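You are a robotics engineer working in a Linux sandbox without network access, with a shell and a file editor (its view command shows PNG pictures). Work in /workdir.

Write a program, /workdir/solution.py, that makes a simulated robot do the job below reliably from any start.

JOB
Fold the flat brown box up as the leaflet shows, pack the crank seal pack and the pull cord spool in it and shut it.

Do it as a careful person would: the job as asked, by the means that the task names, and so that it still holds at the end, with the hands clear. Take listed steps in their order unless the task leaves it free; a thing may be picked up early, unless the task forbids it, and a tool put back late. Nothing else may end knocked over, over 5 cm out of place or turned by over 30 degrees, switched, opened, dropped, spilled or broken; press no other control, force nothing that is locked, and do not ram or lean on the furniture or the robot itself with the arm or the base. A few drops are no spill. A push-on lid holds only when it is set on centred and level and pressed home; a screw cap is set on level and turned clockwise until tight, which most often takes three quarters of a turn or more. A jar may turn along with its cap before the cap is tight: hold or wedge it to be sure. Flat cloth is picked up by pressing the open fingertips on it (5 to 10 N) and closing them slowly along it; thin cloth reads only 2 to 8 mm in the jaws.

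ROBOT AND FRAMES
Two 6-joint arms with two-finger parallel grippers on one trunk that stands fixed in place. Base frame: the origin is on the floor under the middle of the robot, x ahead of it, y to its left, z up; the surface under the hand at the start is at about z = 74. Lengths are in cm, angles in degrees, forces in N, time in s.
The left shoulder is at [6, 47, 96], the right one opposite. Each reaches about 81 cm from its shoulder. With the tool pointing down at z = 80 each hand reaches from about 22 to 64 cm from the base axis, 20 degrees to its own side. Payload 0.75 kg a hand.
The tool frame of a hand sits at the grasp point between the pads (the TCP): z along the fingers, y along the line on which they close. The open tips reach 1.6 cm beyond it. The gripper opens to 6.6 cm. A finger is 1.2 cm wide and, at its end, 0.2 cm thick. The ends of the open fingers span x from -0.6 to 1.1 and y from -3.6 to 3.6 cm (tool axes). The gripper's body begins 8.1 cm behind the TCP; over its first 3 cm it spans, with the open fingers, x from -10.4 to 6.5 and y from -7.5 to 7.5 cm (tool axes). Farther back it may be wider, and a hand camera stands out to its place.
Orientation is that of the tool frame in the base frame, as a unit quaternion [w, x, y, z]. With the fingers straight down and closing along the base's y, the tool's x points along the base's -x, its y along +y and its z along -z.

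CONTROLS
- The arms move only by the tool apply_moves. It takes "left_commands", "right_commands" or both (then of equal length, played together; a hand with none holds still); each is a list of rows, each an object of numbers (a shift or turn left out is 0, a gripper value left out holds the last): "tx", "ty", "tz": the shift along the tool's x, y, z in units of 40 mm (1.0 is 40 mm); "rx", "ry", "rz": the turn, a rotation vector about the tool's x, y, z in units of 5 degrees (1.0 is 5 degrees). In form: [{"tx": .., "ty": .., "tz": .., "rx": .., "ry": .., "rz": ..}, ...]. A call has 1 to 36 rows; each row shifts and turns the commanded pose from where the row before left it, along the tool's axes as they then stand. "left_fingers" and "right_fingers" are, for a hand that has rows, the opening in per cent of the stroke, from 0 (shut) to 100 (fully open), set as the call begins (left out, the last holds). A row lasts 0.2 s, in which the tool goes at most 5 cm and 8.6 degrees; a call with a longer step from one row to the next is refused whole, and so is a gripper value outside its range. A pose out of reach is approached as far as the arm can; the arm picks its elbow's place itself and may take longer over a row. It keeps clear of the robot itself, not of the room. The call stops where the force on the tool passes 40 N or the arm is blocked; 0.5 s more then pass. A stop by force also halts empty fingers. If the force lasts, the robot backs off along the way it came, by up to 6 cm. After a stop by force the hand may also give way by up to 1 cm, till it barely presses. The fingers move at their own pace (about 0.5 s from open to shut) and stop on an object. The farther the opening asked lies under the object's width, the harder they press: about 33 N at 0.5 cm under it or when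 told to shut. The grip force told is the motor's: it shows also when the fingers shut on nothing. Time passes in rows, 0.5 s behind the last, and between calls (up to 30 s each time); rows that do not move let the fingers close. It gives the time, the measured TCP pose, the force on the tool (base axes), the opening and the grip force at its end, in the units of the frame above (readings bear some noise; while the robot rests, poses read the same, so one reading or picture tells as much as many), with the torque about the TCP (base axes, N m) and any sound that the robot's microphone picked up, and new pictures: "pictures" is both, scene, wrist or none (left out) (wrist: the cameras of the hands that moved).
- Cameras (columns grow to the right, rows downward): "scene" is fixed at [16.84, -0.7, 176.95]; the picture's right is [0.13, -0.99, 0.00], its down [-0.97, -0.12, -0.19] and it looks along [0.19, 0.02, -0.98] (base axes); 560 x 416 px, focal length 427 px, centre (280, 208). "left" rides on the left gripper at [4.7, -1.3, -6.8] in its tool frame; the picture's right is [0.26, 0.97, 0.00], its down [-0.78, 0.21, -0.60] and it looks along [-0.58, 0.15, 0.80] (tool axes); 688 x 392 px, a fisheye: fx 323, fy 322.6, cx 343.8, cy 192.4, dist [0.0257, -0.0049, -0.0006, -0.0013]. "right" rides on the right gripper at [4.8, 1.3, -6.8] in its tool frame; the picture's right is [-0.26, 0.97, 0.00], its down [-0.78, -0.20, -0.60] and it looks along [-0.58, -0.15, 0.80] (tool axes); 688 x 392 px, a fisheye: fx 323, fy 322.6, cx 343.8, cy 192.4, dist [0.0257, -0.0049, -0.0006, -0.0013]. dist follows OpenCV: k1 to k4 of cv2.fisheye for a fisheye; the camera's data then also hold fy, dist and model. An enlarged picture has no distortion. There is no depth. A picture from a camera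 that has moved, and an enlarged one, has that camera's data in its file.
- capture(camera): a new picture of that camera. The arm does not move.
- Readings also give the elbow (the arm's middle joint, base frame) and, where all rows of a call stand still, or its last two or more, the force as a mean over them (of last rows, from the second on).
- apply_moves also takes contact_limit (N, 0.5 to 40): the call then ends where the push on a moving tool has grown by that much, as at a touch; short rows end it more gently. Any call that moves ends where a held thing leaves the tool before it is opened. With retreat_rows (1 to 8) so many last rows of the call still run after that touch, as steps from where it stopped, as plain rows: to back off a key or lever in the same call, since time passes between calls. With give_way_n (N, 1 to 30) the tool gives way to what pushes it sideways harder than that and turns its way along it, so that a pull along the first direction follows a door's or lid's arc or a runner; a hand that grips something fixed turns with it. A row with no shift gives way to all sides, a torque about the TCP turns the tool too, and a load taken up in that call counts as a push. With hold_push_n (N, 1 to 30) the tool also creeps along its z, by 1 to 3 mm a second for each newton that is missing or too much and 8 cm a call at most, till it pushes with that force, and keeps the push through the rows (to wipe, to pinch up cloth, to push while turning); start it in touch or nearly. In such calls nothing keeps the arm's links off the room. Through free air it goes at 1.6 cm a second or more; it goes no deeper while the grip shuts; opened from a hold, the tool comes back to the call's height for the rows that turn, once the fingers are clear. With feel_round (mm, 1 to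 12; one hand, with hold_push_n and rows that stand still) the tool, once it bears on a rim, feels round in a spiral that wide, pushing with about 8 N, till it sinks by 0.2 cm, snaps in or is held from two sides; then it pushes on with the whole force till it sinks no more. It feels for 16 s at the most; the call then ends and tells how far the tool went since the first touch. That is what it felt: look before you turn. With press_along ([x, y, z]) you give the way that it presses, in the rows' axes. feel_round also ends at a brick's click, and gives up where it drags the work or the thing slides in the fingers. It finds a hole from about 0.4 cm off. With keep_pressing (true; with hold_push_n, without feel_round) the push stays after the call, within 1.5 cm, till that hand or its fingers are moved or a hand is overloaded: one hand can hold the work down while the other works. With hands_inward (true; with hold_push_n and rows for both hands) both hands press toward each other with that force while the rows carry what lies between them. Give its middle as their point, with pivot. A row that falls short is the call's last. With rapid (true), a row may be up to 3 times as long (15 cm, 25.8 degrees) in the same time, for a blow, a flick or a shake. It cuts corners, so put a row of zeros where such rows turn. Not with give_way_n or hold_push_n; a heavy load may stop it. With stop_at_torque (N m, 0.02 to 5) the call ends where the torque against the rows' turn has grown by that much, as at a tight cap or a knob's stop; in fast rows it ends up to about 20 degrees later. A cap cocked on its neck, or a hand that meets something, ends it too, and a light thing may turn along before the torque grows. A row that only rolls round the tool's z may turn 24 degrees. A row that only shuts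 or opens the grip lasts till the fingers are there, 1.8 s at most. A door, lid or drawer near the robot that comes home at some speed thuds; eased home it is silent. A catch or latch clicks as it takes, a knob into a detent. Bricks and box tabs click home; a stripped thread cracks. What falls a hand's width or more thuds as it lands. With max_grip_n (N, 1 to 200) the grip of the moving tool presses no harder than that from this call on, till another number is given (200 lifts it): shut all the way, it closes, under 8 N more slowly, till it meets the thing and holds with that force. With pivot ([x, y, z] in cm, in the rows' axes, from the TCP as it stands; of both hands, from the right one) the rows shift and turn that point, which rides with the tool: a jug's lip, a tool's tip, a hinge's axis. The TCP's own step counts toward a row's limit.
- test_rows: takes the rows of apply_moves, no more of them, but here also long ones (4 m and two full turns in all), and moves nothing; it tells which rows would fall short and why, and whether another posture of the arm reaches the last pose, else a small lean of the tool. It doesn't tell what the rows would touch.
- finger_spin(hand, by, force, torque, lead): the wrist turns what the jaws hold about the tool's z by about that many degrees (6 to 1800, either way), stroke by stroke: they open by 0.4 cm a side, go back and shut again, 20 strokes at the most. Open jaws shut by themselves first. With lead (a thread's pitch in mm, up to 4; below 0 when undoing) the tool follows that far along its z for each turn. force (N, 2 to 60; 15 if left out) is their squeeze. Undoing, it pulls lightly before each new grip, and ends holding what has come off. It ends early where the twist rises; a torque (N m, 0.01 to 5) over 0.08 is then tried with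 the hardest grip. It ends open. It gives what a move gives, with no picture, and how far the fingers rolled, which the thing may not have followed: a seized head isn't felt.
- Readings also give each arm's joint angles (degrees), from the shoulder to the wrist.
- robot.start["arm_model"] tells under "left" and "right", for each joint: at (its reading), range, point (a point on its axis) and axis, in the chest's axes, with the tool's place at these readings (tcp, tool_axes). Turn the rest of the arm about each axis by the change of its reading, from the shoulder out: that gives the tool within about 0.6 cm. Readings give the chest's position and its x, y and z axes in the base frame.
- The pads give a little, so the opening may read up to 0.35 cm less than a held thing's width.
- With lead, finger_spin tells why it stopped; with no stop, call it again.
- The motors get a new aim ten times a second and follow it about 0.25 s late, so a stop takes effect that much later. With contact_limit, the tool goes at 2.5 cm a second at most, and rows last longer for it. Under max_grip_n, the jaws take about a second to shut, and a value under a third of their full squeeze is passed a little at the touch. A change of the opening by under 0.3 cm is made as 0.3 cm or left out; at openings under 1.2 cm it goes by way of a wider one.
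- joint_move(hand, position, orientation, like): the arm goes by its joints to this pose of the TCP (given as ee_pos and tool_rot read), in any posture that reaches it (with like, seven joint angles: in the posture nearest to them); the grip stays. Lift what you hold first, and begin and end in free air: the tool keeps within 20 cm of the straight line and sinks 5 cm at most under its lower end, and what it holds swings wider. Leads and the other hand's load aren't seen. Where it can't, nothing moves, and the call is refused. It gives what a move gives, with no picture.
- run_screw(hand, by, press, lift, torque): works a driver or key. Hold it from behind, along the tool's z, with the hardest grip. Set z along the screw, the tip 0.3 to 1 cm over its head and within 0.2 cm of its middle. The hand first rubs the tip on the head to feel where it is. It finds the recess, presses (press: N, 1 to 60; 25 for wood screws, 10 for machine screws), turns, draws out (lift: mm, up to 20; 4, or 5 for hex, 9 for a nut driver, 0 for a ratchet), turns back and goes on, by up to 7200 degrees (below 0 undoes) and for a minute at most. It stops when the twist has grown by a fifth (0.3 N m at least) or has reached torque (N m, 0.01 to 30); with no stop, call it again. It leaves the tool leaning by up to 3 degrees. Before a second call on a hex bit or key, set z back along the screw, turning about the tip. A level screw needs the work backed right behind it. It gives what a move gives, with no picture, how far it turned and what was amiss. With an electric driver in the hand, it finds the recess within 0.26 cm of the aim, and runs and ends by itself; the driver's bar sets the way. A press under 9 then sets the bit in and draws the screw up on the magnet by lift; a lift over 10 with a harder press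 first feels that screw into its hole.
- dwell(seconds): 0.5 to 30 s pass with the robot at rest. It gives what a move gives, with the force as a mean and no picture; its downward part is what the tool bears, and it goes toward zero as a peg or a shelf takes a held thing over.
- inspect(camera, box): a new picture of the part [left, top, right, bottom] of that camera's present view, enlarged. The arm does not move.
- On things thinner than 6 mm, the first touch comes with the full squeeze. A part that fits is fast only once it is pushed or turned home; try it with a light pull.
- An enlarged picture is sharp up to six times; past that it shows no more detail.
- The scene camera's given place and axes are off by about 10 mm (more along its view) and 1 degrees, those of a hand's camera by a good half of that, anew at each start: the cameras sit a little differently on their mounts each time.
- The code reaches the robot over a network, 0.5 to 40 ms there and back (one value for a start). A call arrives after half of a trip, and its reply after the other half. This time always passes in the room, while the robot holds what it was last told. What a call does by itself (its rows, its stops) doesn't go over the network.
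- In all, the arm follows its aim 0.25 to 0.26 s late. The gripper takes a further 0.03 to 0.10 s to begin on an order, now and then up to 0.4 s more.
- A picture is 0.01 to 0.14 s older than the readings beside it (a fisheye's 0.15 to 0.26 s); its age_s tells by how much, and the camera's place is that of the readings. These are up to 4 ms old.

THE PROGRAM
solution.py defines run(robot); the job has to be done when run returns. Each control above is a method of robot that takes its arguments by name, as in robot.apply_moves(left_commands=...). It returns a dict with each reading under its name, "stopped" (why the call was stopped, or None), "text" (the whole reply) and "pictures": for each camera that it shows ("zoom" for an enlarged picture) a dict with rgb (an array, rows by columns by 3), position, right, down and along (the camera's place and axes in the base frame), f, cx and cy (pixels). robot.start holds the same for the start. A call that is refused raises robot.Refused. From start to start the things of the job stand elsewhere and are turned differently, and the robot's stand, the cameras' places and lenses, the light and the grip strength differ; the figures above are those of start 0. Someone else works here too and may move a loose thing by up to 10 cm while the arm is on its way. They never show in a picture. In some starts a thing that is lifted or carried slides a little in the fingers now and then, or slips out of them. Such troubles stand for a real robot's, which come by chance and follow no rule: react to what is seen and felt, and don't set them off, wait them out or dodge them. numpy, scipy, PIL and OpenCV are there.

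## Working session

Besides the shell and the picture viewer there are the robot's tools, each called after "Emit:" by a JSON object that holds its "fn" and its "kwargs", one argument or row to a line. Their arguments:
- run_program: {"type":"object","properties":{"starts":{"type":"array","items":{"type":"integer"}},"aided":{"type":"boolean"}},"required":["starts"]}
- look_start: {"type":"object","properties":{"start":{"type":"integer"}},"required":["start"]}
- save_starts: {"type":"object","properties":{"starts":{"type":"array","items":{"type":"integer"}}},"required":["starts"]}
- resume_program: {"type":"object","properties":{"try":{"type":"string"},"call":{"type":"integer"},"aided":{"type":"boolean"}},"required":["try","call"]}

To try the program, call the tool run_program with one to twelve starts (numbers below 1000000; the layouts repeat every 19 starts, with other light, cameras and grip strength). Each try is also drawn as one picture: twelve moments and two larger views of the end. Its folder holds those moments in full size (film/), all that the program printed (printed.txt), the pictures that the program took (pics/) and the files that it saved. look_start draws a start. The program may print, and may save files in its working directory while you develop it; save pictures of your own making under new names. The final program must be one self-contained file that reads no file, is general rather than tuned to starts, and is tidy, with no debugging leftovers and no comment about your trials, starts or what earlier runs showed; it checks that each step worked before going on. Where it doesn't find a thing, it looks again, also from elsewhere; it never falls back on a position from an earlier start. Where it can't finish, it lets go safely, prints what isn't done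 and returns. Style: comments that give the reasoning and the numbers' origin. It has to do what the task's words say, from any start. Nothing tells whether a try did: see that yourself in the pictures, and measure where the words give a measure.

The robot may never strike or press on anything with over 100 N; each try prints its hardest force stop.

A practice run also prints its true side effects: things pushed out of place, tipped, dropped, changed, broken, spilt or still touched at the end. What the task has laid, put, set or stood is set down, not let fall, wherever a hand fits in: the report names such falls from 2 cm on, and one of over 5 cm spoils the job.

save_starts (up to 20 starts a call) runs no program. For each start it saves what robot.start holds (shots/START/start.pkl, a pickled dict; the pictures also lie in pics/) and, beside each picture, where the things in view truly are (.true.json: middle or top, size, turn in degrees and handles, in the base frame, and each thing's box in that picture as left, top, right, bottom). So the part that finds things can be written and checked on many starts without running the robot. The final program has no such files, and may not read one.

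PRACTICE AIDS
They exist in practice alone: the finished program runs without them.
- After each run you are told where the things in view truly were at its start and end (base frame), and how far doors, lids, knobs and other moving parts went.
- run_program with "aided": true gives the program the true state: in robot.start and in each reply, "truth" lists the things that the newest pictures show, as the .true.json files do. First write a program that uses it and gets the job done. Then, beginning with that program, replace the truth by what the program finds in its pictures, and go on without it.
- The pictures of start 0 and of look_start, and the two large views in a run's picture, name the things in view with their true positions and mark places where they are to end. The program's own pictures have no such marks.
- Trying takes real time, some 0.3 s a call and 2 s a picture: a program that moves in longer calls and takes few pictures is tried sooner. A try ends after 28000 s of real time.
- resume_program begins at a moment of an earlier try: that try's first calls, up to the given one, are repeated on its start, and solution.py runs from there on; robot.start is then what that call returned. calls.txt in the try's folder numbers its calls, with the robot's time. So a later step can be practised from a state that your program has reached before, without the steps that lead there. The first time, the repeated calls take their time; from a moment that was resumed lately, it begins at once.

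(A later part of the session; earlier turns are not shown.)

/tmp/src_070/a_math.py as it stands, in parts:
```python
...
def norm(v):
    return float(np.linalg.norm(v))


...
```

View /workdir/pics/z.png

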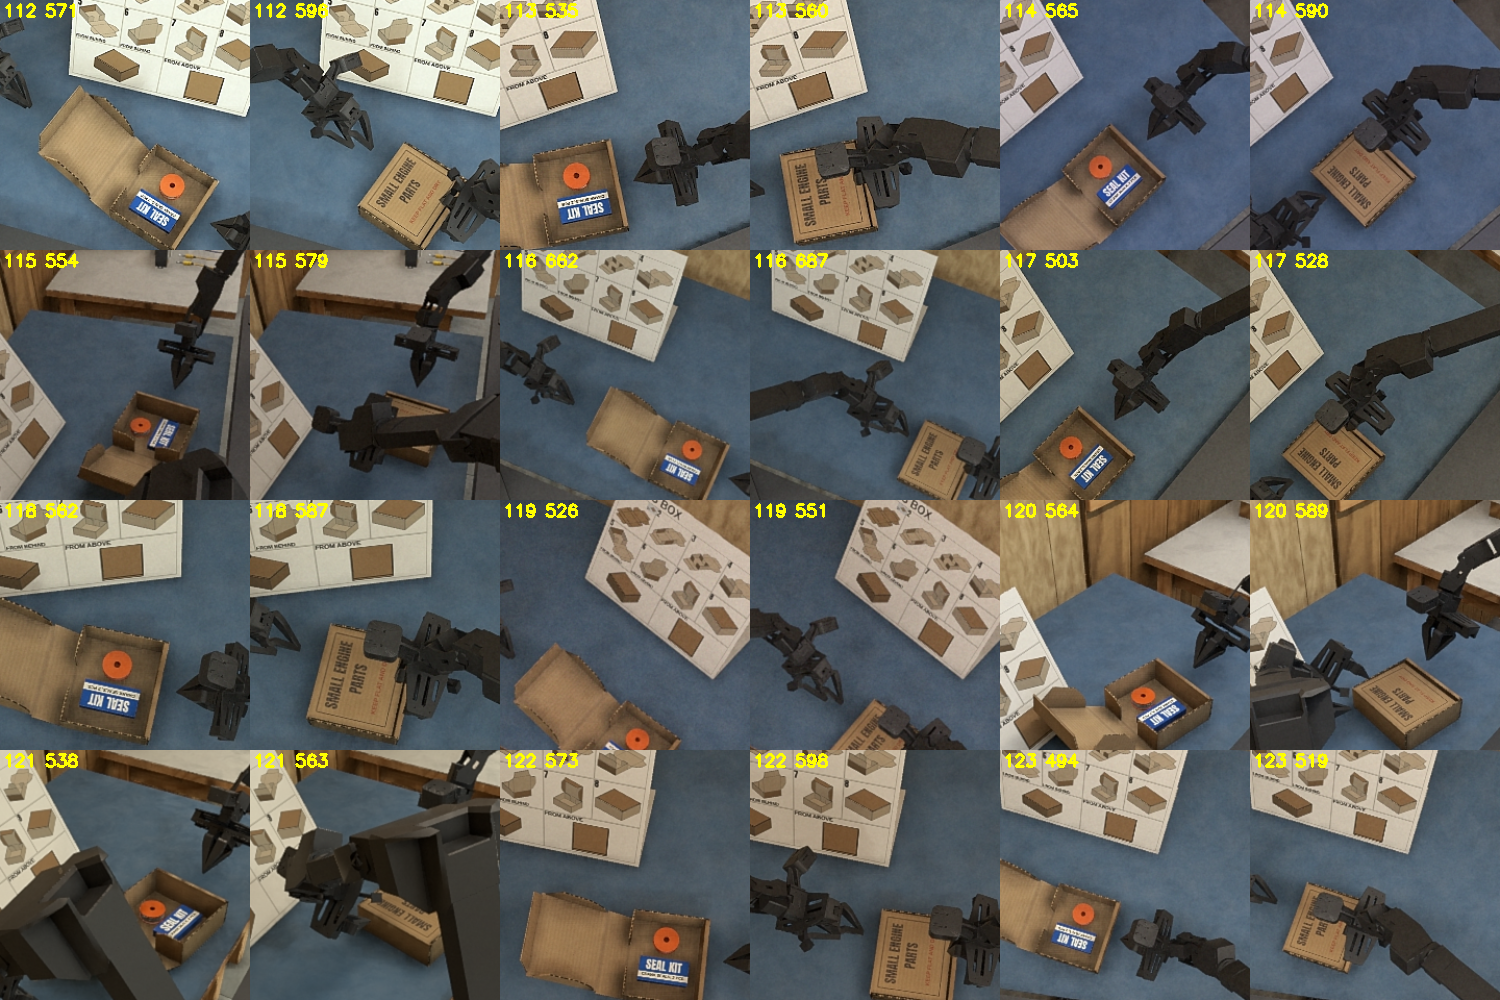

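```bash
cd /workdir && cat > /tmp/m2.py <<'E'
import glob,sys,cv2,numpy as np
run=sys.argv[1]; tiles=[]
for d in sorted(glob.glob(f'runs/{run}_start*')):
    im=cv2.imread(sorted(glob.glob(d+'/film/*.png'))[-1]); c=cv2.resize(im,(336,250),interpolation=cv2.INTER_AREA); cv2.putText(c,d[-3:],(3,16),0,.55,(0,255,255),2); tiles.append(c)
for f in sys.argv[2:]:
    tiles.append(cv2.resize(cv2.imread(f),(336,250),interpolation=cv2.INTER_AREA))
while len(tiles)%4: tiles.append(0*tiles[0])
cv2.imwrite('pics/z.png',np.vstack([np.hstack(tiles[i:i+4]) for i in range(0,len(tiles),4)]))
E
python3 /tmp/m2.py 070 runs/070_start119/pics/526_scene.png
cat > /tmp/lf.py <<'E'
# shift of the leaflet's print between the first and each later scene picture (feature matches on white sheet)
import glob,sys,cv2,numpy as np
for d in sys.argv[1:]:
    S=sorted(glob.glob(d+'/pics/*_scene.png')); a=cv2.imread(S[0]); 
    hsv=cv2.cvtColor(a,cv2.COLOR_BGR2HSV); m=((hsv[...,1]<60)&(hsv[...,2]>140)).astype('u1')
    m=cv2.morphologyEx(m,cv2.MORPH_CLOSE,np.ones((15,15))); n,l,st,_=cv2.connectedComponentsWithStats(m)
    g=cv2.cvtColor(a,cv2.COLOR_BGR2GRAY)
    best=None
    for k in range(1,n):
        if st[k,4]<2500: continue
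        mk=cv2.erode((l==k).astype('u1'),np.ones((7,7))); p=cv2.goodFeaturesToTrack(g,200,.03,4,mask=mk)
        if p is not None and (best is None or len(p)>len(best)): best=p
    out=[];last=0
    for f in S[1:]:
        b=cv2.cvtColor(cv2.imread(f),cv2.COLOR_BGR2GRAY); q,s,e=cv2.calcOpticalFlowPyrLK(g,b,best,None,winSize=(13,13),maxLevel=2)
        ok=(s[:,0]==1)&(e[:,0]<9)
        if ok.sum()>25:
            sh=np.linalg.norm(np.median((q-best)[ok,0],0))
            if abs(sh-last)>.5: out.append('%s:%.1f'%(f.split('/')[-1][:3],sh)); last=sh
    print(d[5:],len(best),'final %.1f px'%last,*out[:8])
E
python3 /tmp/lf.py runs/070_start* runs/069_start101 runs/068_start10[0-9] runs/068_start11*
```

```text
070_start112 109 final 0.0 px
070_start113 133 final 0.0 px
070_start114 145 final 0.0 px
070_start115 115 final 0.0 px
070_start116 106 final 0.0 px
070_start117 121 final 0.0 px
070_start118 107 final 0.0 px
070_start119 115 final 0.0 px
070_start120 124 final 0.0 px
070_start121 113 final 0.0 px
070_start122 74 final 0.0 px
070_start123 200 final 16.5 px 005:4.6 051:18.0 055:15.4 062:12.7 073:14.3 088:16.1 092:12.8 101:12.2
069_start101 144 final 0.0 px
068_start100 121 final 8.1 px 057:26.9 064:22.5 075:26.9 079:23.9 090:24.7 094:22.7 103:23.8 123:11.0
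068_start101 144 final 0.0 px
068_start102 119 final 0.0 px
068_start103 182 final 0.0 px
068_start104 104 final 0.0 px
068_start105 116 final 0.0 px
068_start106 143 final 0.5 px 073:0.5
068_start107 100 final 0.0 px
068_start108 100 final 0.0 px
068_start109 127 final 0.0 px
068_start110 110 final 0.0 px
068_start111 90 final 0.0 px
```

View /workdir/pics/z.png

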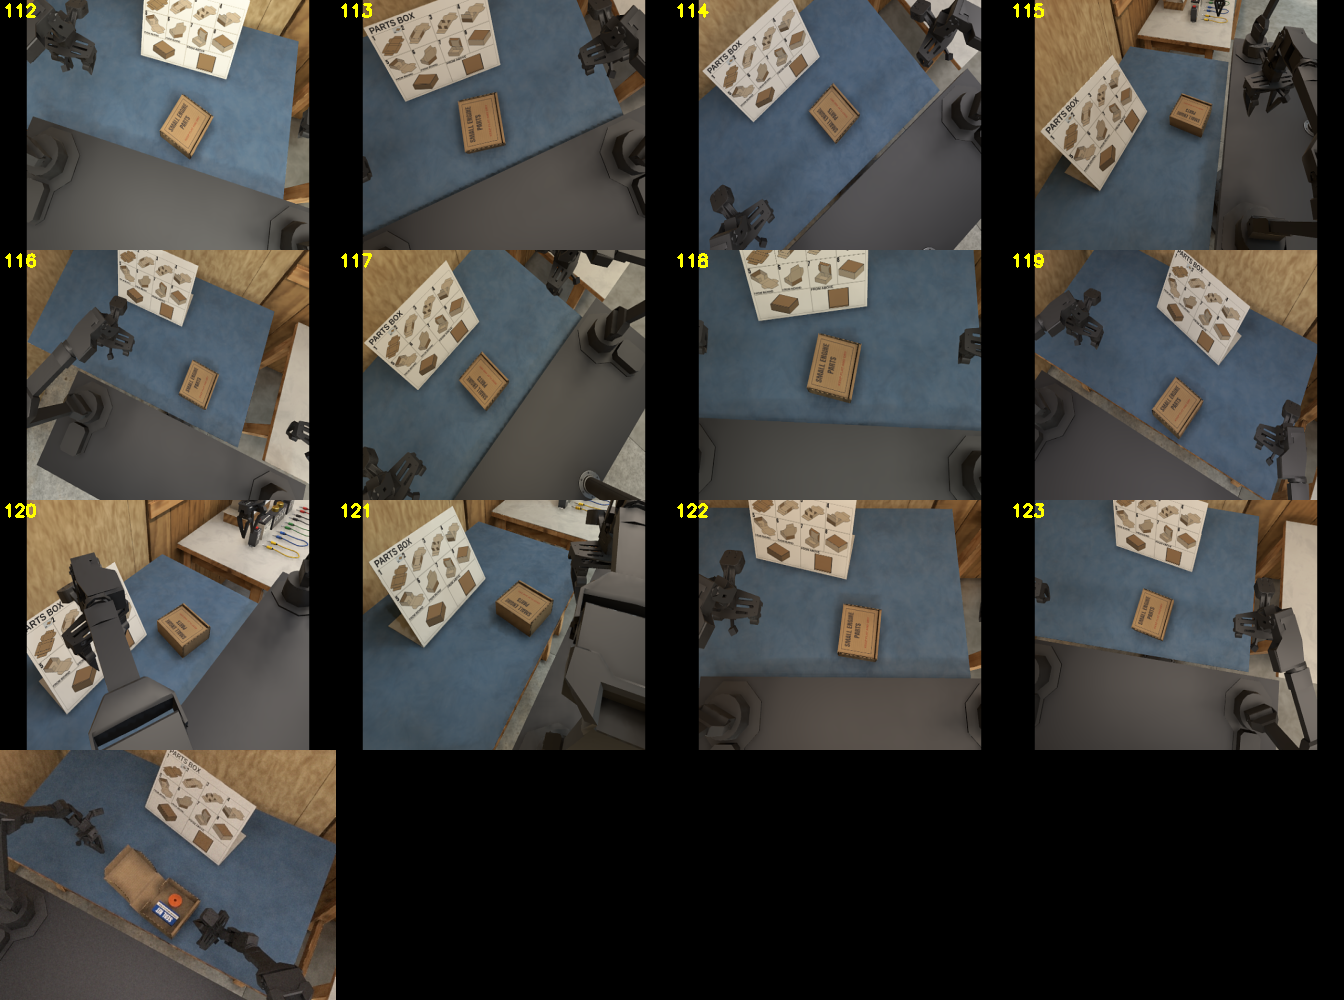

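```bash
cd /workdir && cmp solution.py /tmp/final_070.py && python3 - <<'E'
import glob,cv2,numpy as np
rows=[]
for d in ('runs/070_start123','runs/068_start100'):
    S=sorted(glob.glob(d+'/pics/*_scene.png')); a,b=cv2.imread(S[0]),cv2.imread(S[-1])
    rows.append(np.hstack([a,b,cv2.absdiff(a,b)*2]))
cv2.imwrite('pics/z.png',cv2.resize(np.vstack(rows),None,fx=.75,fy=.75,interpolation=cv2.INTER_AREA))
E
```

```text
(no output)
```

View /workdir/pics/z.png

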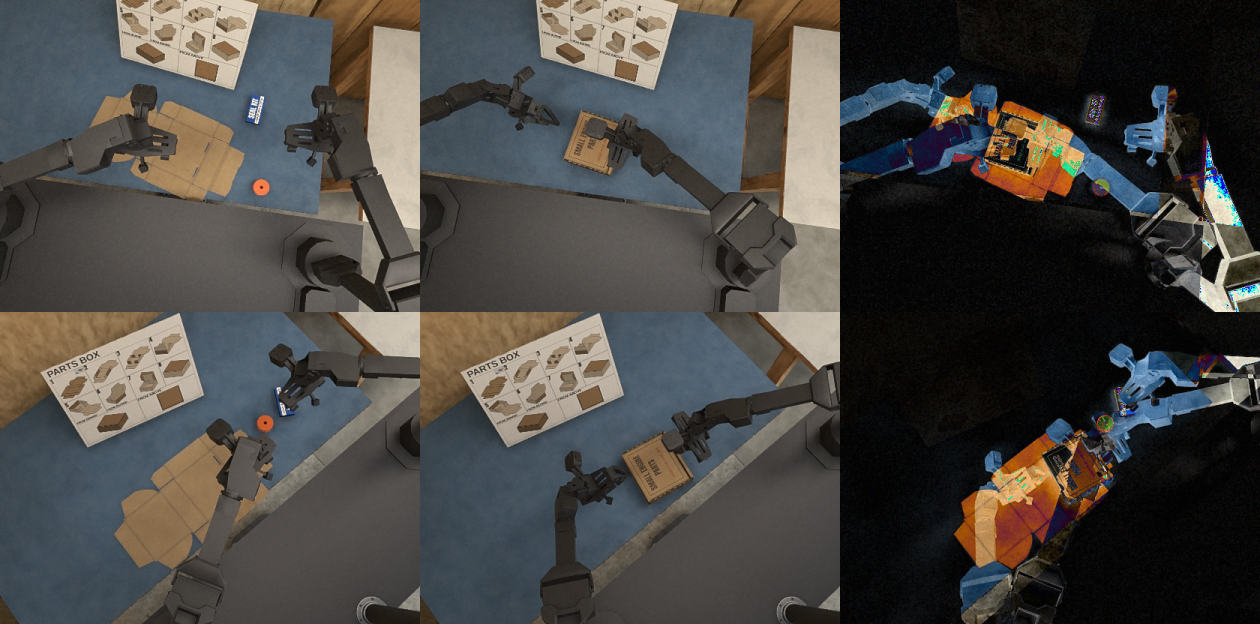

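Emit:
{"fn": "run_program", "kwargs": {
  "starts": [124,125,126,127,128,129,130,131,132,133,134,135]
}}

```text
start 124: the program ran to its end; ended at 877 s after 521 calls; force stops 0; side effects: none; picture: runs/071_start124/film.png
truly, at the start (base frame, cm): flat brown box middle [47.7, 7.9, 74.1], turned -23.0 degrees; crank seal pack middle [43.1, -22.4, 74.9], turned 102.0 degrees; flat brown box inside top [47.7, 8.1, 74.3], turned -23.0 degrees; pull cord spool middle [54.1, -19.8, 75.0], turned 163.0 degrees; flat brown box left side middle [37.1, 12.5, 74.1], turned to -0.0 degrees (shut 90.0, open 0.0); flat brown box left front ear middle [33.0, 3.1, 74.1], turned to -0.0 degrees (shut 90.0, open 0.0); flat brown box front wall middle [43.5, -1.8, 74.1], turned to -0.0 degrees (shut 90.0, open 0.0); flat brown box left back ear middle [41.1, 21.9, 74.1], turned to 0.0 degrees (shut 90.0, open 0.0); flat brown box wall top middle [42.2, -4.7, 74.1], turned to -0.0 degrees (shut 90.0, open 0.0); flat brown box inner wall middle [40.9, -7.7, 74.1], turned to -0.0 degrees (shut 90.0, open 0.0); flat brown box back wall middle [51.9, 17.7, 74.1], turned to -0.0 degrees (shut 90.0, open 0.0); flat brown box right side middle [58.3, 3.4, 74.1], turned to -0.0 degrees (shut 90.0, open 0.0); flat brown box right front ear middle [54.2, -6.1, 74.1], turned to -0.0 degrees (shut 90.0, open 0.0); flat brown box left lid wing middle [46.4, 31.3, 74.1], turned to 0.0 degrees (shut 90.0, open 0.0); flat brown box right back ear middle [62.3, 12.8, 74.1], turned to 0.0 degrees (shut 90.0, open 0.0); flat brown box lid middle [55.9, 26.9, 74.1], turned to 0.0 degrees (shut 90.0, open 0.0)
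truly, at the end (base frame, cm): flat brown box inside top [40.3, -4.2, 74.3], turned -2.0 degrees; flat brown box wall top middle [40.0, -11.7, 80.0], turned to 80.7 degrees (shut 90.0, open 0.0); flat brown box front wall middle [40.0, -12.1, 77.1], turned to 89.6 degrees (shut 90.0, open 0.0); flat brown box inner wall middle [40.1, -11.4, 77.2], turned to 98.5 degrees (shut 90.0, open 0.0); flat brown box lid middle [40.3, -3.7, 79.6], turned to 94.4 degrees (shut 90.0, open 0.0); flat brown box left side middle [31.6, -4.1, 77.1], turned to 89.7 degrees (shut 90.0, open 0.0); flat brown box left lid wing middle [32.1, -3.7, 77.4], turned to 91.8 degrees (shut 90.0, open 0.0)
truly, parts that move: flat brown box left side turns from 90 (shut) to 0 (open) degrees: -0 at the start, -0 to 152.9 on the way, 89.7 at the end; flat brown box left front ear turns from 90 (shut) to 0 (open) degrees: -0 at the start, -51.5 to 152.9 on the way, 89.6 at the end; flat brown box front wall turns from 90 (shut) to 0 (open) degrees: -0 at the start, -0 to 90.5 on the way, 89.6 at the end; flat brown box left back ear turns from 90 (shut) to 0 (open) degrees: 0 at the start, -51.4 to 155.3 on the way, 89.5 at the end; flat brown box wall top turns from 90 (shut) to 0 (open) degrees: -0 at the start, -0.5 to 98.1 on the way, 80.7 at the end; flat brown box inner wall turns from 90 (shut) to 0 (open) degrees: -0 at the start, -0 to 111.9 on the way, 98.5 at the end; flat brown box back wall turns from 90 (shut) to 0 (open) degrees: -0 at the start, -0.9 to 90.4 on the way, 88 at the end; flat brown box right side turns from 90 (shut) to 0 (open) degrees: -0 at the start, -0 to 159 on the way, 89.9 at the end
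The box is folded, packed and shut.

start 125: the program ran to its end; ended at 830 s after 506 calls; force stops 0; side effects: none; picture: runs/071_start125/film.png
truly, at the start (base frame, cm): flat brown box middle [35.0, 1.1, 74.1], turned 30.0 degrees; crank seal pack middle [30.7, -30.8, 74.9], turned -128.0 degrees; flat brown box inside top [34.9, 1.2, 74.3], turned 30.0 degrees; pull cord spool middle [56.2, -28.8, 75.0], turned -178.0 degrees; flat brown box back wall middle [29.7, 10.2, 74.1], turned to -0.0 degrees (shut 90.0, open 0.0); flat brown box right side middle [45.0, 6.9, 74.1], turned to -0.0 degrees (shut 90.0, open 0.0); flat brown box right back ear middle [39.8, 15.8, 74.1], turned to 0.0 degrees (shut 90.0, open 0.0); flat brown box left side middle [25.1, -4.8, 74.1], turned to 0.0 degrees (shut 90.0, open 0.0); flat brown box front wall middle [40.4, -8.0, 74.1], turned to -0.0 degrees (shut 90.0, open 0.0); flat brown box left back ear middle [19.9, 4.1, 74.1], turned to 0.0 degrees (shut 90.0, open 0.0); flat brown box lid middle [24.6, 18.9, 74.1], turned to -0.0 degrees (shut 90.0, open 0.0); flat brown box right front ear middle [50.2, -1.9, 74.1], turned to -0.0 degrees (shut 90.0, open 0.0); flat brown box right lid wing middle [33.4, 24.4, 74.1], turned to 0.0 degrees (shut 90.0, open 0.0); flat brown box wall top middle [42.0, -10.8, 74.1], turned to -0.0 degrees (shut 90.0, open 0.0); flat brown box left front ear middle [30.3, -13.6, 74.1], turned to -0.0 degrees (shut 90.0, open 0.0); flat brown box left lid wing middle [15.4, 13.9, 74.1], turned to 0.0 degrees (shut 90.0, open 0.0)
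truly, at the end (base frame, cm): flat brown box inside top [35.4, 1.7, 74.3], turned -12.0 degrees; flat brown box left back ear middle [31.3, 9.9, 77.1], turned to 89.5 degrees (shut 90.0, open 0.0); flat brown box wall top middle [33.8, -5.7, 80.0], turned to 80.3 degrees (shut 90.0, open 0.0); flat brown box back wall middle [37.0, 9.1, 77.1], turned to 88.0 degrees (shut 90.0, open 0.0); flat brown box front wall middle [33.8, -6.0, 77.1], turned to 89.6 degrees (shut 90.0, open 0.0); flat brown box inner wall middle [33.9, -5.3, 77.2], turned to 98.8 degrees (shut 90.0, open 0.0); flat brown box lid flap middle [34.0, -4.8, 76.9], turned to 85.6 degrees (shut 90.0, open 0.0); flat brown box lid middle [35.5, 2.2, 79.7], turned to 94.3 degrees (shut 90.0, open 0.0); flat brown box left lid wing middle [27.5, 3.7, 77.4], turned to 90.5 degrees (shut 90.0, open 0.0)
truly, parts that move: flat brown box back wall turns from 90 (shut) to 0 (open) degrees: -0 at the start, -1.2 to 90.4 on the way, 88 at the end; flat brown box right side turns from 90 (shut) to 0 (open) degrees: -0 at the start, -0 to 155.8 on the way, 90 at the end; flat brown box right back ear turns from 90 (shut) to 0 (open) degrees: 0 at the start, -60.8 to 153.6 on the way, 89.4 at the end; flat brown box left side turns from 90 (shut) to 0 (open) degrees: 0 at the start, 0 to 153.1 on the way, 89.9 at the end; flat brown box front wall turns from 90 (shut) to 0 (open) degrees: -0 at the start, -0 to 90.5 on the way, 89.6 at the end; flat brown box left back ear turns from 90 (shut) to 0 (open) degrees: 0 at the start, -52.1 to 155.9 on the way, 89.5 at the end; flat brown box lid turns from 90 (shut) to 0 (open) degrees: -0 at the start, -3.4 to 94.3 on the way, 94.3 at the end; flat brown box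 right front ear turns from 90 (shut) to 0 (open) degrees: -0 at the start, -60.8 to 153.7 on the way, 89.6 at the end
The box is folded, packed and shut.

start 126: the program ran to its end; ended at 979 s after 578 calls; force stops 0; side effects: none; picture: runs/071_start126/film.png
truly, at the start (base frame, cm): flat brown box middle [38.0, 4.9, 74.1], turned 31.0 degrees; crank seal pack middle [41.0, -20.0, 74.9], turned -10.0 degrees; flat brown box inside top [37.9, 5.0, 74.3], turned 31.0 degrees; pull cord spool middle [46.1, -29.5, 75.0], turned -60.0 degrees; flat brown box back wall middle [32.5, 14.0, 74.1], turned to -0.0 degrees (shut 90.0, open 0.0); flat brown box left side middle [28.1, -1.1, 74.1], turned to -0.0 degrees (shut 90.0, open 0.0); flat brown box left back ear middle [22.8, 7.7, 74.1], turned to 0.0 degrees (shut 90.0, open 0.0); flat brown box right side middle [47.9, 10.9, 74.1], turned to -0.0 degrees (shut 90.0, open 0.0); flat brown box front wall middle [43.4, -4.2, 74.1], turned to -0.0 degrees (shut 90.0, open 0.0); flat brown box right back ear middle [42.6, 19.6, 74.1], turned to 0.0 degrees (shut 90.0, open 0.0); flat brown box left front ear middle [33.4, -9.9, 74.1], turned to -0.0 degrees (shut 90.0, open 0.0); flat brown box lid middle [27.4, 22.6, 74.1], turned to -0.0 degrees (shut 90.0, open 0.0); flat brown box wall top middle [45.1, -6.9, 74.1], turned to -0.0 degrees (shut 90.0, open 0.0); flat brown box right front ear middle [53.2, 2.1, 74.1], turned to -0.0 degrees (shut 90.0, open 0.0); flat brown box left lid wing middle [18.3, 17.5, 74.1], turned to 0.0 degrees (shut 90.0, open 0.0); flat brown box inner wall middle [46.8, -9.7, 74.1], turned to -0.0 degrees (shut 90.0, open 0.0)
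truly, at the end (base frame, cm): flat brown box inside top [36.0, 0.2, 74.3], turned -11.0 degrees; flat brown box wall top middle [34.5, -7.2, 80.0], turned to 82.2 degrees (shut 90.0, open 0.0); flat brown box front wall middle [34.5, -7.5, 77.1], turned to 89.6 degrees (shut 90.0, open 0.0); flat brown box inner wall middle [34.6, -6.9, 77.2], turned to 98.1 degrees (shut 90.0, open 0.0); flat brown box left back ear middle [31.8, 8.4, 77.1], turned to 89.5 degrees (shut 90.0, open 0.0); flat brown box lid flap middle [34.7, -6.4, 77.0], turned to 84.4 degrees (shut 90.0, open 0.0); flat brown box back wall middle [37.5, 7.6, 77.1], turned to 87.9 degrees (shut 90.0, open 0.0)
truly, parts that move: flat brown box back wall turns from 90 (shut) to 0 (open) degrees: -0 at the start, -1.6 to 90.4 on the way, 87.9 at the end; flat brown box left side turns from 90 (shut) to 0 (open) degrees: -0 at the start, -0 to 155.6 on the way, 89.8 at the end; flat brown box left back ear turns from 90 (shut) to 0 (open) degrees: 0 at the start, -60.6 to 155.6 on the way, 89.5 at the end; flat brown box right side turns from 90 (shut) to 0 (open) degrees: -0 at the start, -0 to 158.2 on the way, 89.8 at the end; flat brown box front wall turns from 90 (shut) to 0 (open) degrees: -0 at the start, -0.3 to 90.4 on the way, 89.6 at the end; flat brown box right back ear turns from 90 (shut) to 0 (open) degrees: 0 at the start, -68.8 to 153.6 on the way, 89.4 at the end; flat brown box left front ear turns from 90 (shut) to 0 (open) degrees: -0 at the start, -60.6 to 153 on the way, 89.6 at the end; flat brown box lid turns from 90 (shut) to 0 (open) degrees: -0 at the start, -5.4 to 94.2 on the way, 94.2 at the end
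The box is folded, packed and shut.

start 127: the program ran to its end; ended at 924 s after 573 calls; force stops 0; side effects: none; picture: runs/071_start127/film.png
truly, at the start (base frame, cm): flat brown box middle [42.2, 2.8, 74.1], turned 15.0 degrees; crank seal pack middle [49.2, -23.1, 74.9], turned -154.0 degrees; flat brown box inside top [42.2, 3.0, 74.3], turned 15.0 degrees; pull cord spool middle [30.8, -18.2, 75.0], turned -35.0 degrees; flat brown box inner wall middle [46.8, -13.6, 74.1], turned to -0.0 degrees (shut 90.0, open 0.0); flat brown box left side middle [31.1, -0.3, 74.1], turned to -0.0 degrees (shut 90.0, open 0.0); flat brown box left back ear middle [28.4, 9.6, 74.1], turned to 0.0 degrees (shut 90.0, open 0.0); flat brown box wall top middle [45.9, -10.5, 74.1], turned to -0.0 degrees (shut 90.0, open 0.0); flat brown box back wall middle [39.4, 13.0, 74.1], turned to -0.0 degrees (shut 90.0, open 0.0); flat brown box left front ear middle [33.8, -10.1, 74.1], turned to -0.0 degrees (shut 90.0, open 0.0); flat brown box front wall middle [45.1, -7.4, 74.1], turned to -0.0 degrees (shut 90.0, open 0.0); flat brown box left lid wing middle [26.6, 20.3, 74.1], turned to 0.0 degrees (shut 90.0, open 0.0); flat brown box lid middle [36.7, 22.7, 74.1], turned to 0.0 degrees (shut 90.0, open 0.0); flat brown box right side middle [53.4, 5.9, 74.1], turned to -0.0 degrees (shut 90.0, open 0.0); flat brown box right back ear middle [50.6, 15.8, 74.1], turned to 0.0 degrees (shut 90.0, open 0.0); flat brown box right front ear middle [56.1, -4.0, 74.1], turned to -0.0 degrees (shut 90.0, open 0.0)
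truly, at the end (base frame, cm): flat brown box inside top [40.7, -1.2, 74.3], turned -1.0 degrees; flat brown box wall top middle [40.6, -8.7, 80.0], turned to 81.0 degrees (shut 90.0, open 0.0); flat brown box front wall middle [40.6, -9.1, 77.1], turned to 89.6 degrees (shut 90.0, open 0.0); flat brown box inner wall middle [40.6, -8.4, 77.2], turned to 98.2 degrees (shut 90.0, open 0.0); flat brown box left back ear middle [35.0, 6.0, 77.1], turned to 89.5 degrees (shut 90.0, open 0.0); flat brown box back wall middle [40.8, 6.4, 77.1], turned to 87.9 degrees (shut 90.0, open 0.0)
truly, parts that move: flat brown box inner wall turns from 90 (shut) to 0 (open) degrees: -0 at the start, -0 to 109.5 on the way, 98.2 at the end; flat brown box left side turns from 90 (shut) to 0 (open) degrees: -0 at the start, -0 to 152.8 on the way, 89.8 at the end; flat brown box left back ear turns from 90 (shut) to 0 (open) degrees: 0 at the start, -50.8 to 155 on the way, 89.5 at the end; flat brown box wall top turns from 90 (shut) to 0 (open) degrees: -0 at the start, -0.5 to 98.3 on the way, 81 at the end; flat brown box back wall turns from 90 (shut) to 0 (open) degrees: -0 at the start, -1.2 to 90.4 on the way, 87.9 at the end; flat brown box left front ear turns from 90 (shut) to 0 (open) degrees: -0 at the start, -50.8 to 153.1 on the way, 89.6 at the end; flat brown box front wall turns from 90 (shut) to 0 (open) degrees: -0 at the start, -1.4 to 90.5 on the way, 89.6 at the end; flat brown box left lid wing turns from 90 (shut) to 0 (open) degrees: 0 at the start, -0.1 to 158.7 on the way, 92.1 at the end
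The box is folded, packed and shut.

start 128: the program ran to its end; ended at 1019 s after 597 calls; force stops 0; side effects: none; picture: runs/071_start128/film.png
truly, at the start (base frame, cm): flat brown box middle [26.8, 15.3, 74.1], turned 3.0 degrees; crank seal pack middle [44.5, -11.4, 74.9], turned 90.0 degrees; flat brown box inside top [26.8, 15.5, 74.3], turned 3.0 degrees; pull cord spool middle [51.0, 2.1, 75.0], turned 105.0 degrees; flat brown box right side middle [38.3, 15.9, 74.1], turned to -0.0 degrees (shut 90.0, open 0.0); flat brown box right back ear middle [37.9, 26.1, 74.1], turned to 0.0 degrees (shut 90.0, open 0.0); flat brown box back wall middle [26.3, 25.9, 74.1], turned to -0.0 degrees (shut 90.0, open 0.0); flat brown box inner wall middle [27.6, -1.7, 74.1], turned to -0.0 degrees (shut 90.0, open 0.0); flat brown box wall top middle [27.4, 1.5, 74.1], turned to -0.0 degrees (shut 90.0, open 0.0); flat brown box right front ear middle [38.8, 5.6, 74.1], turned to -0.0 degrees (shut 90.0, open 0.0); flat brown box right lid wing middle [36.2, 36.8, 74.1], turned to 0.0 degrees (shut 90.0, open 0.0); flat brown box front wall middle [27.3, 4.8, 74.1], turned to -0.0 degrees (shut 90.0, open 0.0); leaflet middle [62.8, 30.6, 87.3], turned -77.0 degrees; flat brown box lid middle [25.9, 35.9, 74.1], turned to 0.0 degrees (shut 90.0, open 0.0); flat brown box left front ear middle [15.7, 4.6, 74.1], turned to -0.0 degrees (shut 90.0, open 0.0); flat brown box left side middle [15.2, 14.8, 74.1], turned to -0.0 degrees (shut 90.0, open 0.0)
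truly, at the end (base frame, cm): flat brown box middle [40.4, -9.9, 74.1], turned -11.0 degrees; flat brown box wall top middle [39.0, -17.1, 80.0], turned to 81.3 degrees (shut 90.0, open 0.0); flat brown box left side middle [31.9, -8.3, 77.1], turned to 90.0 degrees (shut 90.0, open 0.0); flat brown box left lid wing middle [32.4, -7.9, 77.5], turned to 89.4 degrees (shut 90.0, open 0.0); leaflet middle [62.8, 30.6, 87.3], turned -77.0 degrees; flat brown box front wall middle [39.0, -17.4, 77.1], turned to 89.6 degrees (shut 90.0, open 0.0); flat brown box inner wall middle [39.1, -16.7, 77.2], turned to 97.9 degrees (shut 90.0, open 0.0); flat brown box lid middle [40.5, -9.2, 79.7], turned to 93.9 degrees (shut 90.0, open 0.0); flat brown box left back ear middle [36.1, -1.6, 77.0], turned to 89.5 degrees (shut 90.0, open 0.0)
truly, parts that move: flat brown box right side turns from 90 (shut) to 0 (open) degrees: -0 at the start, -0 to 155.2 on the way, 89.8 at the end; flat brown box right back ear turns from 90 (shut) to 0 (open) degrees: 0 at the start, -59 to 152.8 on the way, 89.4 at the end; flat brown box back wall turns from 90 (shut) to 0 (open) degrees: -0 at the start, -0.8 to 90.4 on the way, 87.9 at the end; flat brown box inner wall turns from 90 (shut) to 0 (open) degrees: -0 at the start, -0 to 109.6 on the way, 97.9 at the end; flat brown box wall top turns from 90 (shut) to 0 (open) degrees: -0 at the start, -0.5 to 97.2 on the way, 81.3 at the end; flat brown box right front ear turns from 90 (shut) to 0 (open) degrees: -0 at the start, -59 to 153.8 on the way, 89.6 at the end; flat brown box right lid wing turns from 90 (shut) to 0 (open) degrees: 0 at the start, 0 to 162.5 on the way, 93.9 at the end; flat brown box front wall turns from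 90 (shut) to 0 (open) degrees: -0 at the start, -0.1 to 90.5 on the way, 89.6 at the end
The box is folded, packed and shut.

start 129: the program ran to its end; ended at 903 s after 533 calls; force stops 0; side effects: none; picture: runs/071_start129/film.png
truly, at the start (base frame, cm): flat brown box middle [42.8, 15.9, 74.1], turned 21.0 degrees; crank seal pack middle [39.6, -17.5, 74.9], turned -28.0 degrees; flat brown box inside top [42.8, 16.0, 74.3], turned 21.0 degrees; pull cord spool middle [53.0, -13.1, 75.0], turned 128.0 degrees; flat brown box left side middle [32.0, 11.7, 74.1], turned to -0.0 degrees (shut 90.0, open 0.0); flat brown box left back ear middle [28.4, 21.3, 74.1], turned to 0.0 degrees (shut 90.0, open 0.0); flat brown box left front ear middle [35.7, 2.1, 74.1], turned to -0.0 degrees (shut 90.0, open 0.0); flat brown box back wall middle [39.1, 25.7, 74.1], turned to -0.0 degrees (shut 90.0, open 0.0); flat brown box front wall middle [46.6, 6.0, 74.1], turned to -0.0 degrees (shut 90.0, open 0.0); flat brown box left lid wing middle [25.6, 31.7, 74.1], turned to 0.0 degrees (shut 90.0, open 0.0); flat brown box wall top middle [47.8, 2.9, 74.1], turned to -0.0 degrees (shut 90.0, open 0.0); flat brown box inner wall middle [48.9, 0.0, 74.1], turned to -0.0 degrees (shut 90.0, open 0.0); flat brown box lid middle [35.5, 35.1, 74.1], turned to 0.0 degrees (shut 90.0, open 0.0); flat brown box right side middle [53.6, 20.0, 74.1], turned to -0.0 degrees (shut 90.0, open 0.0); flat brown box right back ear middle [50.0, 29.6, 74.1], turned to 0.0 degrees (shut 90.0, open 0.0); flat brown box right front ear middle [57.3, 10.4, 74.1], turned to -0.0 degrees (shut 90.0, open 0.0)
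truly, at the end (base frame, cm): flat brown box inside top [37.5, 0.6, 74.3], turned -1.0 degrees; flat brown box left back ear middle [31.9, 7.9, 77.1], turned to 89.8 degrees (shut 90.0, open 0.0); flat brown box left lid wing middle [29.3, 1.0, 77.5], turned to 89.2 degrees (shut 90.0, open 0.0); flat brown box wall top middle [37.4, -6.9, 80.0], turned to 80.5 degrees (shut 90.0, open 0.0); flat brown box left side middle [28.9, 0.6, 77.1], turned to 89.6 degrees (shut 90.0, open 0.0); flat brown box front wall middle [37.4, -7.2, 77.1], turned to 89.6 degrees (shut 90.0, open 0.0); flat brown box back wall middle [37.6, 8.2, 77.1], turned to 87.9 degrees (shut 90.0, open 0.0); flat brown box inner wall middle [37.5, -6.5, 77.2], turned to 98.7 degrees (shut 90.0, open 0.0); flat brown box lid middle [37.6, 1.2, 79.7], turned to 94.0 degrees (shut 90.0, open 0.0)
truly, parts that move: flat brown box left side turns from 90 (shut) to 0 (open) degrees: -0 at the start, -0 to 149.7 on the way, 89.6 at the end; flat brown box left back ear turns from 90 (shut) to 0 (open) degrees: 0 at the start, -39.1 to 154.7 on the way, 89.8 at the end; flat brown box left front ear turns from 90 (shut) to 0 (open) degrees: -0 at the start, -39.1 to 156 on the way, 89.6 at the end; flat brown box back wall turns from 90 (shut) to 0 (open) degrees: -0 at the start, -0.8 to 90.4 on the way, 87.9 at the end; flat brown box front wall turns from 90 (shut) to 0 (open) degrees: -0 at the start, -1.2 to 90.5 on the way, 89.6 at the end; flat brown box left lid wing turns from 90 (shut) to 0 (open) degrees: 0 at the start, 0 to 158.2 on the way, 89.2 at the end; flat brown box wall top turns from 90 (shut) to 0 (open) degrees: -0 at the start, -0.6 to 97.3 on the way, 80.5 at the end; flat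 brown box inner wall turns from 90 (shut) to 0 (open) degrees: -0 at the start, -0 to 108.6 on the way, 98.7 at the end
The box is folded, packed and shut.

start 130: the program ran to its end; ended at 912 s after 550 calls; force stops 0; side effects: none; picture: runs/071_start130/film.png
truly, at the start (base frame, cm): flat brown box middle [36.3, 8.7, 74.1], turned 24.0 degrees; crank seal pack middle [26.2, -19.9, 74.9], turned 95.0 degrees; flat brown box inside top [36.2, 8.8, 74.3], turned 24.0 degrees; pull cord spool middle [31.7, -31.3, 75.0], turned -26.0 degrees; flat brown box inner wall middle [43.4, -6.8, 74.1], turned to -0.0 degrees (shut 90.0, open 0.0); flat brown box left front ear middle [30.1, -5.5, 74.1], turned to -0.0 degrees (shut 90.0, open 0.0); flat brown box wall top middle [42.0, -3.9, 74.1], turned to -0.0 degrees (shut 90.0, open 0.0); flat brown box left side middle [25.8, 3.9, 74.1], turned to -0.0 degrees (shut 90.0, open 0.0); flat brown box front wall middle [40.7, -1.0, 74.1], turned to -0.0 degrees (shut 90.0, open 0.0); flat brown box left back ear middle [21.5, 13.2, 74.1], turned to 0.0 degrees (shut 90.0, open 0.0); flat brown box back wall middle [31.9, 18.3, 74.1], turned to -0.0 degrees (shut 90.0, open 0.0); flat brown box left lid wing middle [18.1, 23.4, 74.1], turned to 0.0 degrees (shut 90.0, open 0.0); flat brown box lid middle [27.8, 27.4, 74.1], turned to 0.0 degrees (shut 90.0, open 0.0); flat brown box right side middle [46.8, 13.5, 74.1], turned to -0.0 degrees (shut 90.0, open 0.0); flat brown box right back ear middle [42.6, 22.8, 74.1], turned to 0.0 degrees (shut 90.0, open 0.0); flat brown box right front ear middle [51.1, 4.1, 74.1], turned to -0.0 degrees (shut 90.0, open 0.0)
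truly, at the end (base frame, cm): flat brown box middle [40.0, -4.5, 74.1], turned -11.0 degrees; flat brown box inside top [40.0, -4.3, 74.3], turned -11.0 degrees; flat brown box wall top middle [38.6, -11.7, 80.0], turned to 81.9 degrees (shut 90.0, open 0.0); flat brown box front wall middle [38.5, -12.0, 77.1], turned to 89.6 degrees (shut 90.0, open 0.0); flat brown box inner wall middle [38.6, -11.4, 77.2], turned to 98.3 degrees (shut 90.0, open 0.0); flat brown box lid flap middle [38.7, -10.9, 77.0], turned to 84.6 degrees (shut 90.0, open 0.0); flat brown box lid middle [40.1, -3.8, 79.7], turned to 94.2 degrees (shut 90.0, open 0.0)
truly, parts that move: flat brown box inner wall turns from 90 (shut) to 0 (open) degrees: -0 at the start, -0 to 109.5 on the way, 98.3 at the end; flat brown box left front ear turns from 90 (shut) to 0 (open) degrees: -0 at the start, -57.2 to 155.7 on the way, 89.6 at the end; flat brown box wall top turns from 90 (shut) to 0 (open) degrees: -0 at the start, -0.6 to 98.1 on the way, 81.9 at the end; flat brown box left side turns from 90 (shut) to 0 (open) degrees: -0 at the start, -0 to 154.7 on the way, 89.8 at the end; flat brown box front wall turns from 90 (shut) to 0 (open) degrees: -0 at the start, -0 to 90.5 on the way, 89.6 at the end; flat brown box left back ear turns from 90 (shut) to 0 (open) degrees: 0 at the start, -57.2 to 153.7 on the way, 89.5 at the end; flat brown box back wall turns from 90 (shut) to 0 (open) degrees: -0 at the start, -0.6 to 90.4 on the way, 87.9 at the end; flat brown box left lid wing turns from 90 (shut) to 0 (open) degrees: 0 at the start, 0 to 160.6 on the way, 90.1 at the end
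The box is folded, packed and shut.

start 131: the program ran to its end; ended at 1011 s after 630 calls; force stops 2, the hardest at 40 N; side effects: none; picture: runs/071_start131/film.png
truly, at the start (base frame, cm): flat brown box middle [37.0, 15.9, 74.1], turned 20.0 degrees; crank seal pack middle [30.3, -18.8, 74.9], turned 41.0 degrees; flat brown box inside top [36.9, 16.0, 74.3], turned 20.0 degrees; pull cord spool middle [44.1, -12.3, 75.0], turned -17.0 degrees; flat brown box left side middle [26.1, 11.8, 74.1], turned to -0.0 degrees (shut 90.0, open 0.0); flat brown box front wall middle [40.7, 5.9, 74.1], turned to -0.0 degrees (shut 90.0, open 0.0); flat brown box left front ear middle [29.7, 2.2, 74.1], turned to -0.0 degrees (shut 90.0, open 0.0); flat brown box inner wall middle [42.9, -0.1, 74.1], turned to -0.0 degrees (shut 90.0, open 0.0); flat brown box wall top middle [41.8, 2.9, 74.1], turned to -0.0 degrees (shut 90.0, open 0.0); flat brown box back wall middle [33.3, 25.8, 74.1], turned to -0.0 degrees (shut 90.0, open 0.0); flat brown box left back ear middle [22.6, 21.4, 74.1], turned to 0.0 degrees (shut 90.0, open 0.0); flat brown box right side middle [47.8, 19.9, 74.1], turned to -0.0 degrees (shut 90.0, open 0.0); flat brown box right front ear middle [51.4, 10.3, 74.1], turned to -0.0 degrees (shut 90.0, open 0.0); flat brown box right back ear middle [44.2, 29.5, 74.1], turned to 0.0 degrees (shut 90.0, open 0.0); flat brown box lid middle [29.8, 35.2, 74.1], turned to 0.0 degrees (shut 90.0, open 0.0); flat brown box left lid wing middle [19.9, 31.9, 74.1], turned to 0.0 degrees (shut 90.0, open 0.0)
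truly, at the end (base frame, cm): flat brown box inside top [36.7, -3.7, 74.3], turned -11.0 degrees; flat brown box wall top middle [35.3, -11.1, 80.0], turned to 81.8 degrees (shut 90.0, open 0.0); flat brown box front wall middle [35.2, -11.4, 77.1], turned to 89.6 degrees (shut 90.0, open 0.0); flat brown box inner wall middle [35.3, -10.8, 77.2], turned to 98.1 degrees (shut 90.0, open 0.0); flat brown box lid flap middle [35.4, -10.3, 77.0], turned to 85.0 degrees (shut 90.0, open 0.0); flat brown box lid middle [36.8, -3.2, 79.7], turned to 94.1 degrees (shut 90.0, open 0.0); flat brown box left back ear middle [32.4, 4.4, 77.1], turned to 89.5 degrees (shut 90.0, open 0.0)
truly, parts that move: flat brown box left side turns from 90 (shut) to 0 (open) degrees: -0 at the start, -0 to 153.4 on the way, 89.9 at the end; flat brown box front wall turns from 90 (shut) to 0 (open) degrees: -0 at the start, -3 to 90.6 on the way, 89.6 at the end; flat brown box left front ear turns from 90 (shut) to 0 (open) degrees: -0 at the start, -53.1 to 154.7 on the way, 89.6 at the end; flat brown box inner wall turns from 90 (shut) to 0 (open) degrees: -0 at the start, -0 to 111 on the way, 98.1 at the end; flat brown box wall top turns from 90 (shut) to 0 (open) degrees: -0 at the start, -0.5 to 97.8 on the way, 81.8 at the end; flat brown box back wall turns from 90 (shut) to 0 (open) degrees: -0 at the start, -0.6 to 90.4 on the way, 88 at the end; flat brown box left back ear turns from 90 (shut) to 0 (open) degrees: 0 at the start, -53 to 154.6 on the way, 89.5 at the end; flat brown box right side turns from 90 (shut) to 0 (open) degrees: -0 at the start, -0 to 158.5 on the way, 89.8 at the end
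Trouble: sliding the box was stopped
Trouble: the left hand was stopped (stopped in row 2 (right hand): the force on the tool passed its limit at 40 N (the readings are from after the stop); the commanded pose is now the measured one)
The box is folded, packed and shut.

start 132: the program ran to its end; ended at 969 s after 596 calls; force stops 1, the hardest at 46 N; side effects: none; picture: runs/071_start132/film.png
truly, at the start (base frame, cm): flat brown box middle [28.3, -0.2, 74.1], turned -16.0 degrees; crank seal pack middle [28.8, -37.7, 74.9], turned 62.0 degrees; flat brown box inside top [28.3, 0.0, 74.3], turned -16.0 degrees; pull cord spool middle [48.5, -20.9, 75.0], turned -107.0 degrees; flat brown box right side middle [39.4, -3.3, 74.1], turned to -0.0 degrees (shut 90.0, open 0.0); flat brown box right back ear middle [42.2, 6.6, 74.1], turned to 0.0 degrees (shut 90.0, open 0.0); flat brown box back wall middle [31.1, 10.0, 74.1], turned to -0.0 degrees (shut 90.0, open 0.0); flat brown box right front ear middle [36.6, -13.2, 74.1], turned to -0.0 degrees (shut 90.0, open 0.0); flat brown box front wall middle [25.4, -10.3, 74.1], turned to -0.0 degrees (shut 90.0, open 0.0); flat brown box right lid wing middle [44.0, 17.2, 74.1], turned to 0.0 degrees (shut 90.0, open 0.0); flat brown box lid middle [33.9, 19.7, 74.1], turned to 0.0 degrees (shut 90.0, open 0.0); flat brown box left side middle [17.1, 3.0, 74.1], turned to -0.0 degrees (shut 90.0, open 0.0); flat brown box left back ear middle [19.9, 12.9, 74.1], turned to 0.0 degrees (shut 90.0, open 0.0); flat brown box wall top middle [24.5, -13.4, 74.1], turned to -0.0 degrees (shut 90.0, open 0.0); leaflet middle [64.2, 6.3, 87.3], turned -93.0 degrees; flat brown box inner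 wall middle [23.6, -16.5, 74.1], turned to -0.0 degrees (shut 90.0, open 0.0)
truly, at the end (base frame, cm): flat brown box inside top [36.4, 0.6, 74.3], turned -10.0 degrees; flat brown box wall top middle [35.1, -6.8, 80.0], turned to 80.2 degrees (shut 90.0, open 0.0); flat brown box left back ear middle [32.0, 8.6, 77.1], turned to 89.6 degrees (shut 90.0, open 0.0); flat brown box back wall middle [37.7, 8.1, 77.1], turned to 87.9 degrees (shut 90.0, open 0.0); flat brown box front wall middle [35.1, -7.1, 77.1], turned to 89.6 degrees (shut 90.0, open 0.0); flat brown box inner wall middle [35.2, -6.4, 77.2], turned to 99.0 degrees (shut 90.0, open 0.0)
truly, parts that move: flat brown box right side turns from 90 (shut) to 0 (open) degrees: -0 at the start, -0 to 154.2 on the way, 89.7 at the end; flat brown box right back ear turns from 90 (shut) to 0 (open) degrees: 0 at the start, -55.6 to 153.3 on the way, 89.4 at the end; flat brown box back wall turns from 90 (shut) to 0 (open) degrees: -0 at the start, -0.7 to 90.4 on the way, 87.9 at the end; flat brown box right front ear turns from 90 (shut) to 0 (open) degrees: -0 at the start, -55.7 to 151.2 on the way, 89.6 at the end; flat brown box front wall turns from 90 (shut) to 0 (open) degrees: -0 at the start, -3.9 to 90.5 on the way, 89.6 at the end; flat brown box right lid wing turns from 90 (shut) to 0 (open) degrees: 0 at the start, 0 to 161.8 on the way, 91.6 at the end; flat brown box lid turns from 90 (shut) to 0 (open) degrees: 0 at the start, -9.8 to 93.8 on the way, 93.8 at the end; flat brown box left side turns from 90 (shut) to 0 (open) degrees: -0 at the start, -0 to 149.9 on the way, 89.6 at the end
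The box is folded, packed and shut.

start 133: the program ran to its end; ended at 850 s after 524 calls; force stops 0; side effects: none; picture: runs/071_start133/film.png
truly, at the start (base frame, cm): flat brown box middle [31.1, 10.9, 74.1], turned -3.0 degrees; crank seal pack middle [32.3, -23.6, 74.9], turned -144.0 degrees; flat brown box inside top [31.1, 11.1, 74.3], turned -3.0 degrees; pull cord spool middle [52.4, -24.4, 75.0], turned -159.0 degrees; flat brown box right side middle [42.7, 10.3, 74.1], turned to -0.0 degrees (shut 90.0, open 0.0); flat brown box back wall middle [31.7, 21.5, 74.1], turned to -0.0 degrees (shut 90.0, open 0.0); flat brown box front wall middle [30.6, 0.3, 74.1], turned to -0.0 degrees (shut 90.0, open 0.0); flat brown box right back ear middle [43.2, 20.5, 74.1], turned to 0.0 degrees (shut 90.0, open 0.0); flat brown box left side middle [19.6, 11.5, 74.1], turned to -0.0 degrees (shut 90.0, open 0.0); flat brown box right front ear middle [42.1, 0.0, 74.1], turned to -0.0 degrees (shut 90.0, open 0.0); flat brown box wall top middle [30.4, -2.9, 74.1], turned to -0.0 degrees (shut 90.0, open 0.0); flat brown box left back ear middle [20.1, 21.7, 74.1], turned to 0.0 degrees (shut 90.0, open 0.0); flat brown box left front ear middle [19.0, 1.2, 74.1], turned to -0.0 degrees (shut 90.0, open 0.0); flat brown box inner wall middle [30.2, -6.1, 74.1], turned to -0.0 degrees (shut 90.0, open 0.0); flat brown box lid middle [32.2, 31.5, 74.1], turned to 0.0 degrees (shut 90.0, open 0.0); flat brown box right lid wing middle [42.6, 31.3, 74.1], turned to 0.0 degrees (shut 90.0, open 0.0)
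truly, at the end (base frame, cm): flat brown box inside top [36.1, 0.9, 74.3], turned -10.0 degrees; flat brown box wall top middle [34.8, -6.5, 80.0], turned to 81.7 degrees (shut 90.0, open 0.0); flat brown box left back ear middle [31.7, 8.9, 77.0], turned to 89.5 degrees (shut 90.0, open 0.0); flat brown box back wall middle [37.4, 8.4, 77.1], turned to 87.9 degrees (shut 90.0, open 0.0); flat brown box front wall middle [34.8, -6.9, 77.1], turned to 89.6 degrees (shut 90.0, open 0.0); flat brown box inner wall middle [34.9, -6.2, 77.2], turned to 98.4 degrees (shut 90.0, open 0.0)
truly, parts that move: flat brown box right side turns from 90 (shut) to 0 (open) degrees: -0 at the start, -0 to 158.2 on the way, 90 at the end; flat brown box back wall turns from 90 (shut) to 0 (open) degrees: -0 at the start, -1.8 to 90.4 on the way, 87.9 at the end; flat brown box front wall turns from 90 (shut) to 0 (open) degrees: -0 at the start, -0 to 90.5 on the way, 89.6 at the end; flat brown box right back ear turns from 90 (shut) to 0 (open) degrees: 0 at the start, -68.7 to 154.5 on the way, 89.4 at the end; flat brown box left side turns from 90 (shut) to 0 (open) degrees: -0 at the start, -0 to 154.9 on the way, 90.1 at the end; flat brown box right front ear turns from 90 (shut) to 0 (open) degrees: -0 at the start, -68.8 to 154 on the way, 89.6 at the end; flat brown box wall top turns from 90 (shut) to 0 (open) degrees: -0 at the start, -0.5 to 97.3 on the way, 81.7 at the end; flat brown box left back ear turns from 90 (shut) to 0 (open) degrees: 0 at the start, -58.1 to 155.4 on the way, 89.5 at the end
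The box is folded, packed and shut.

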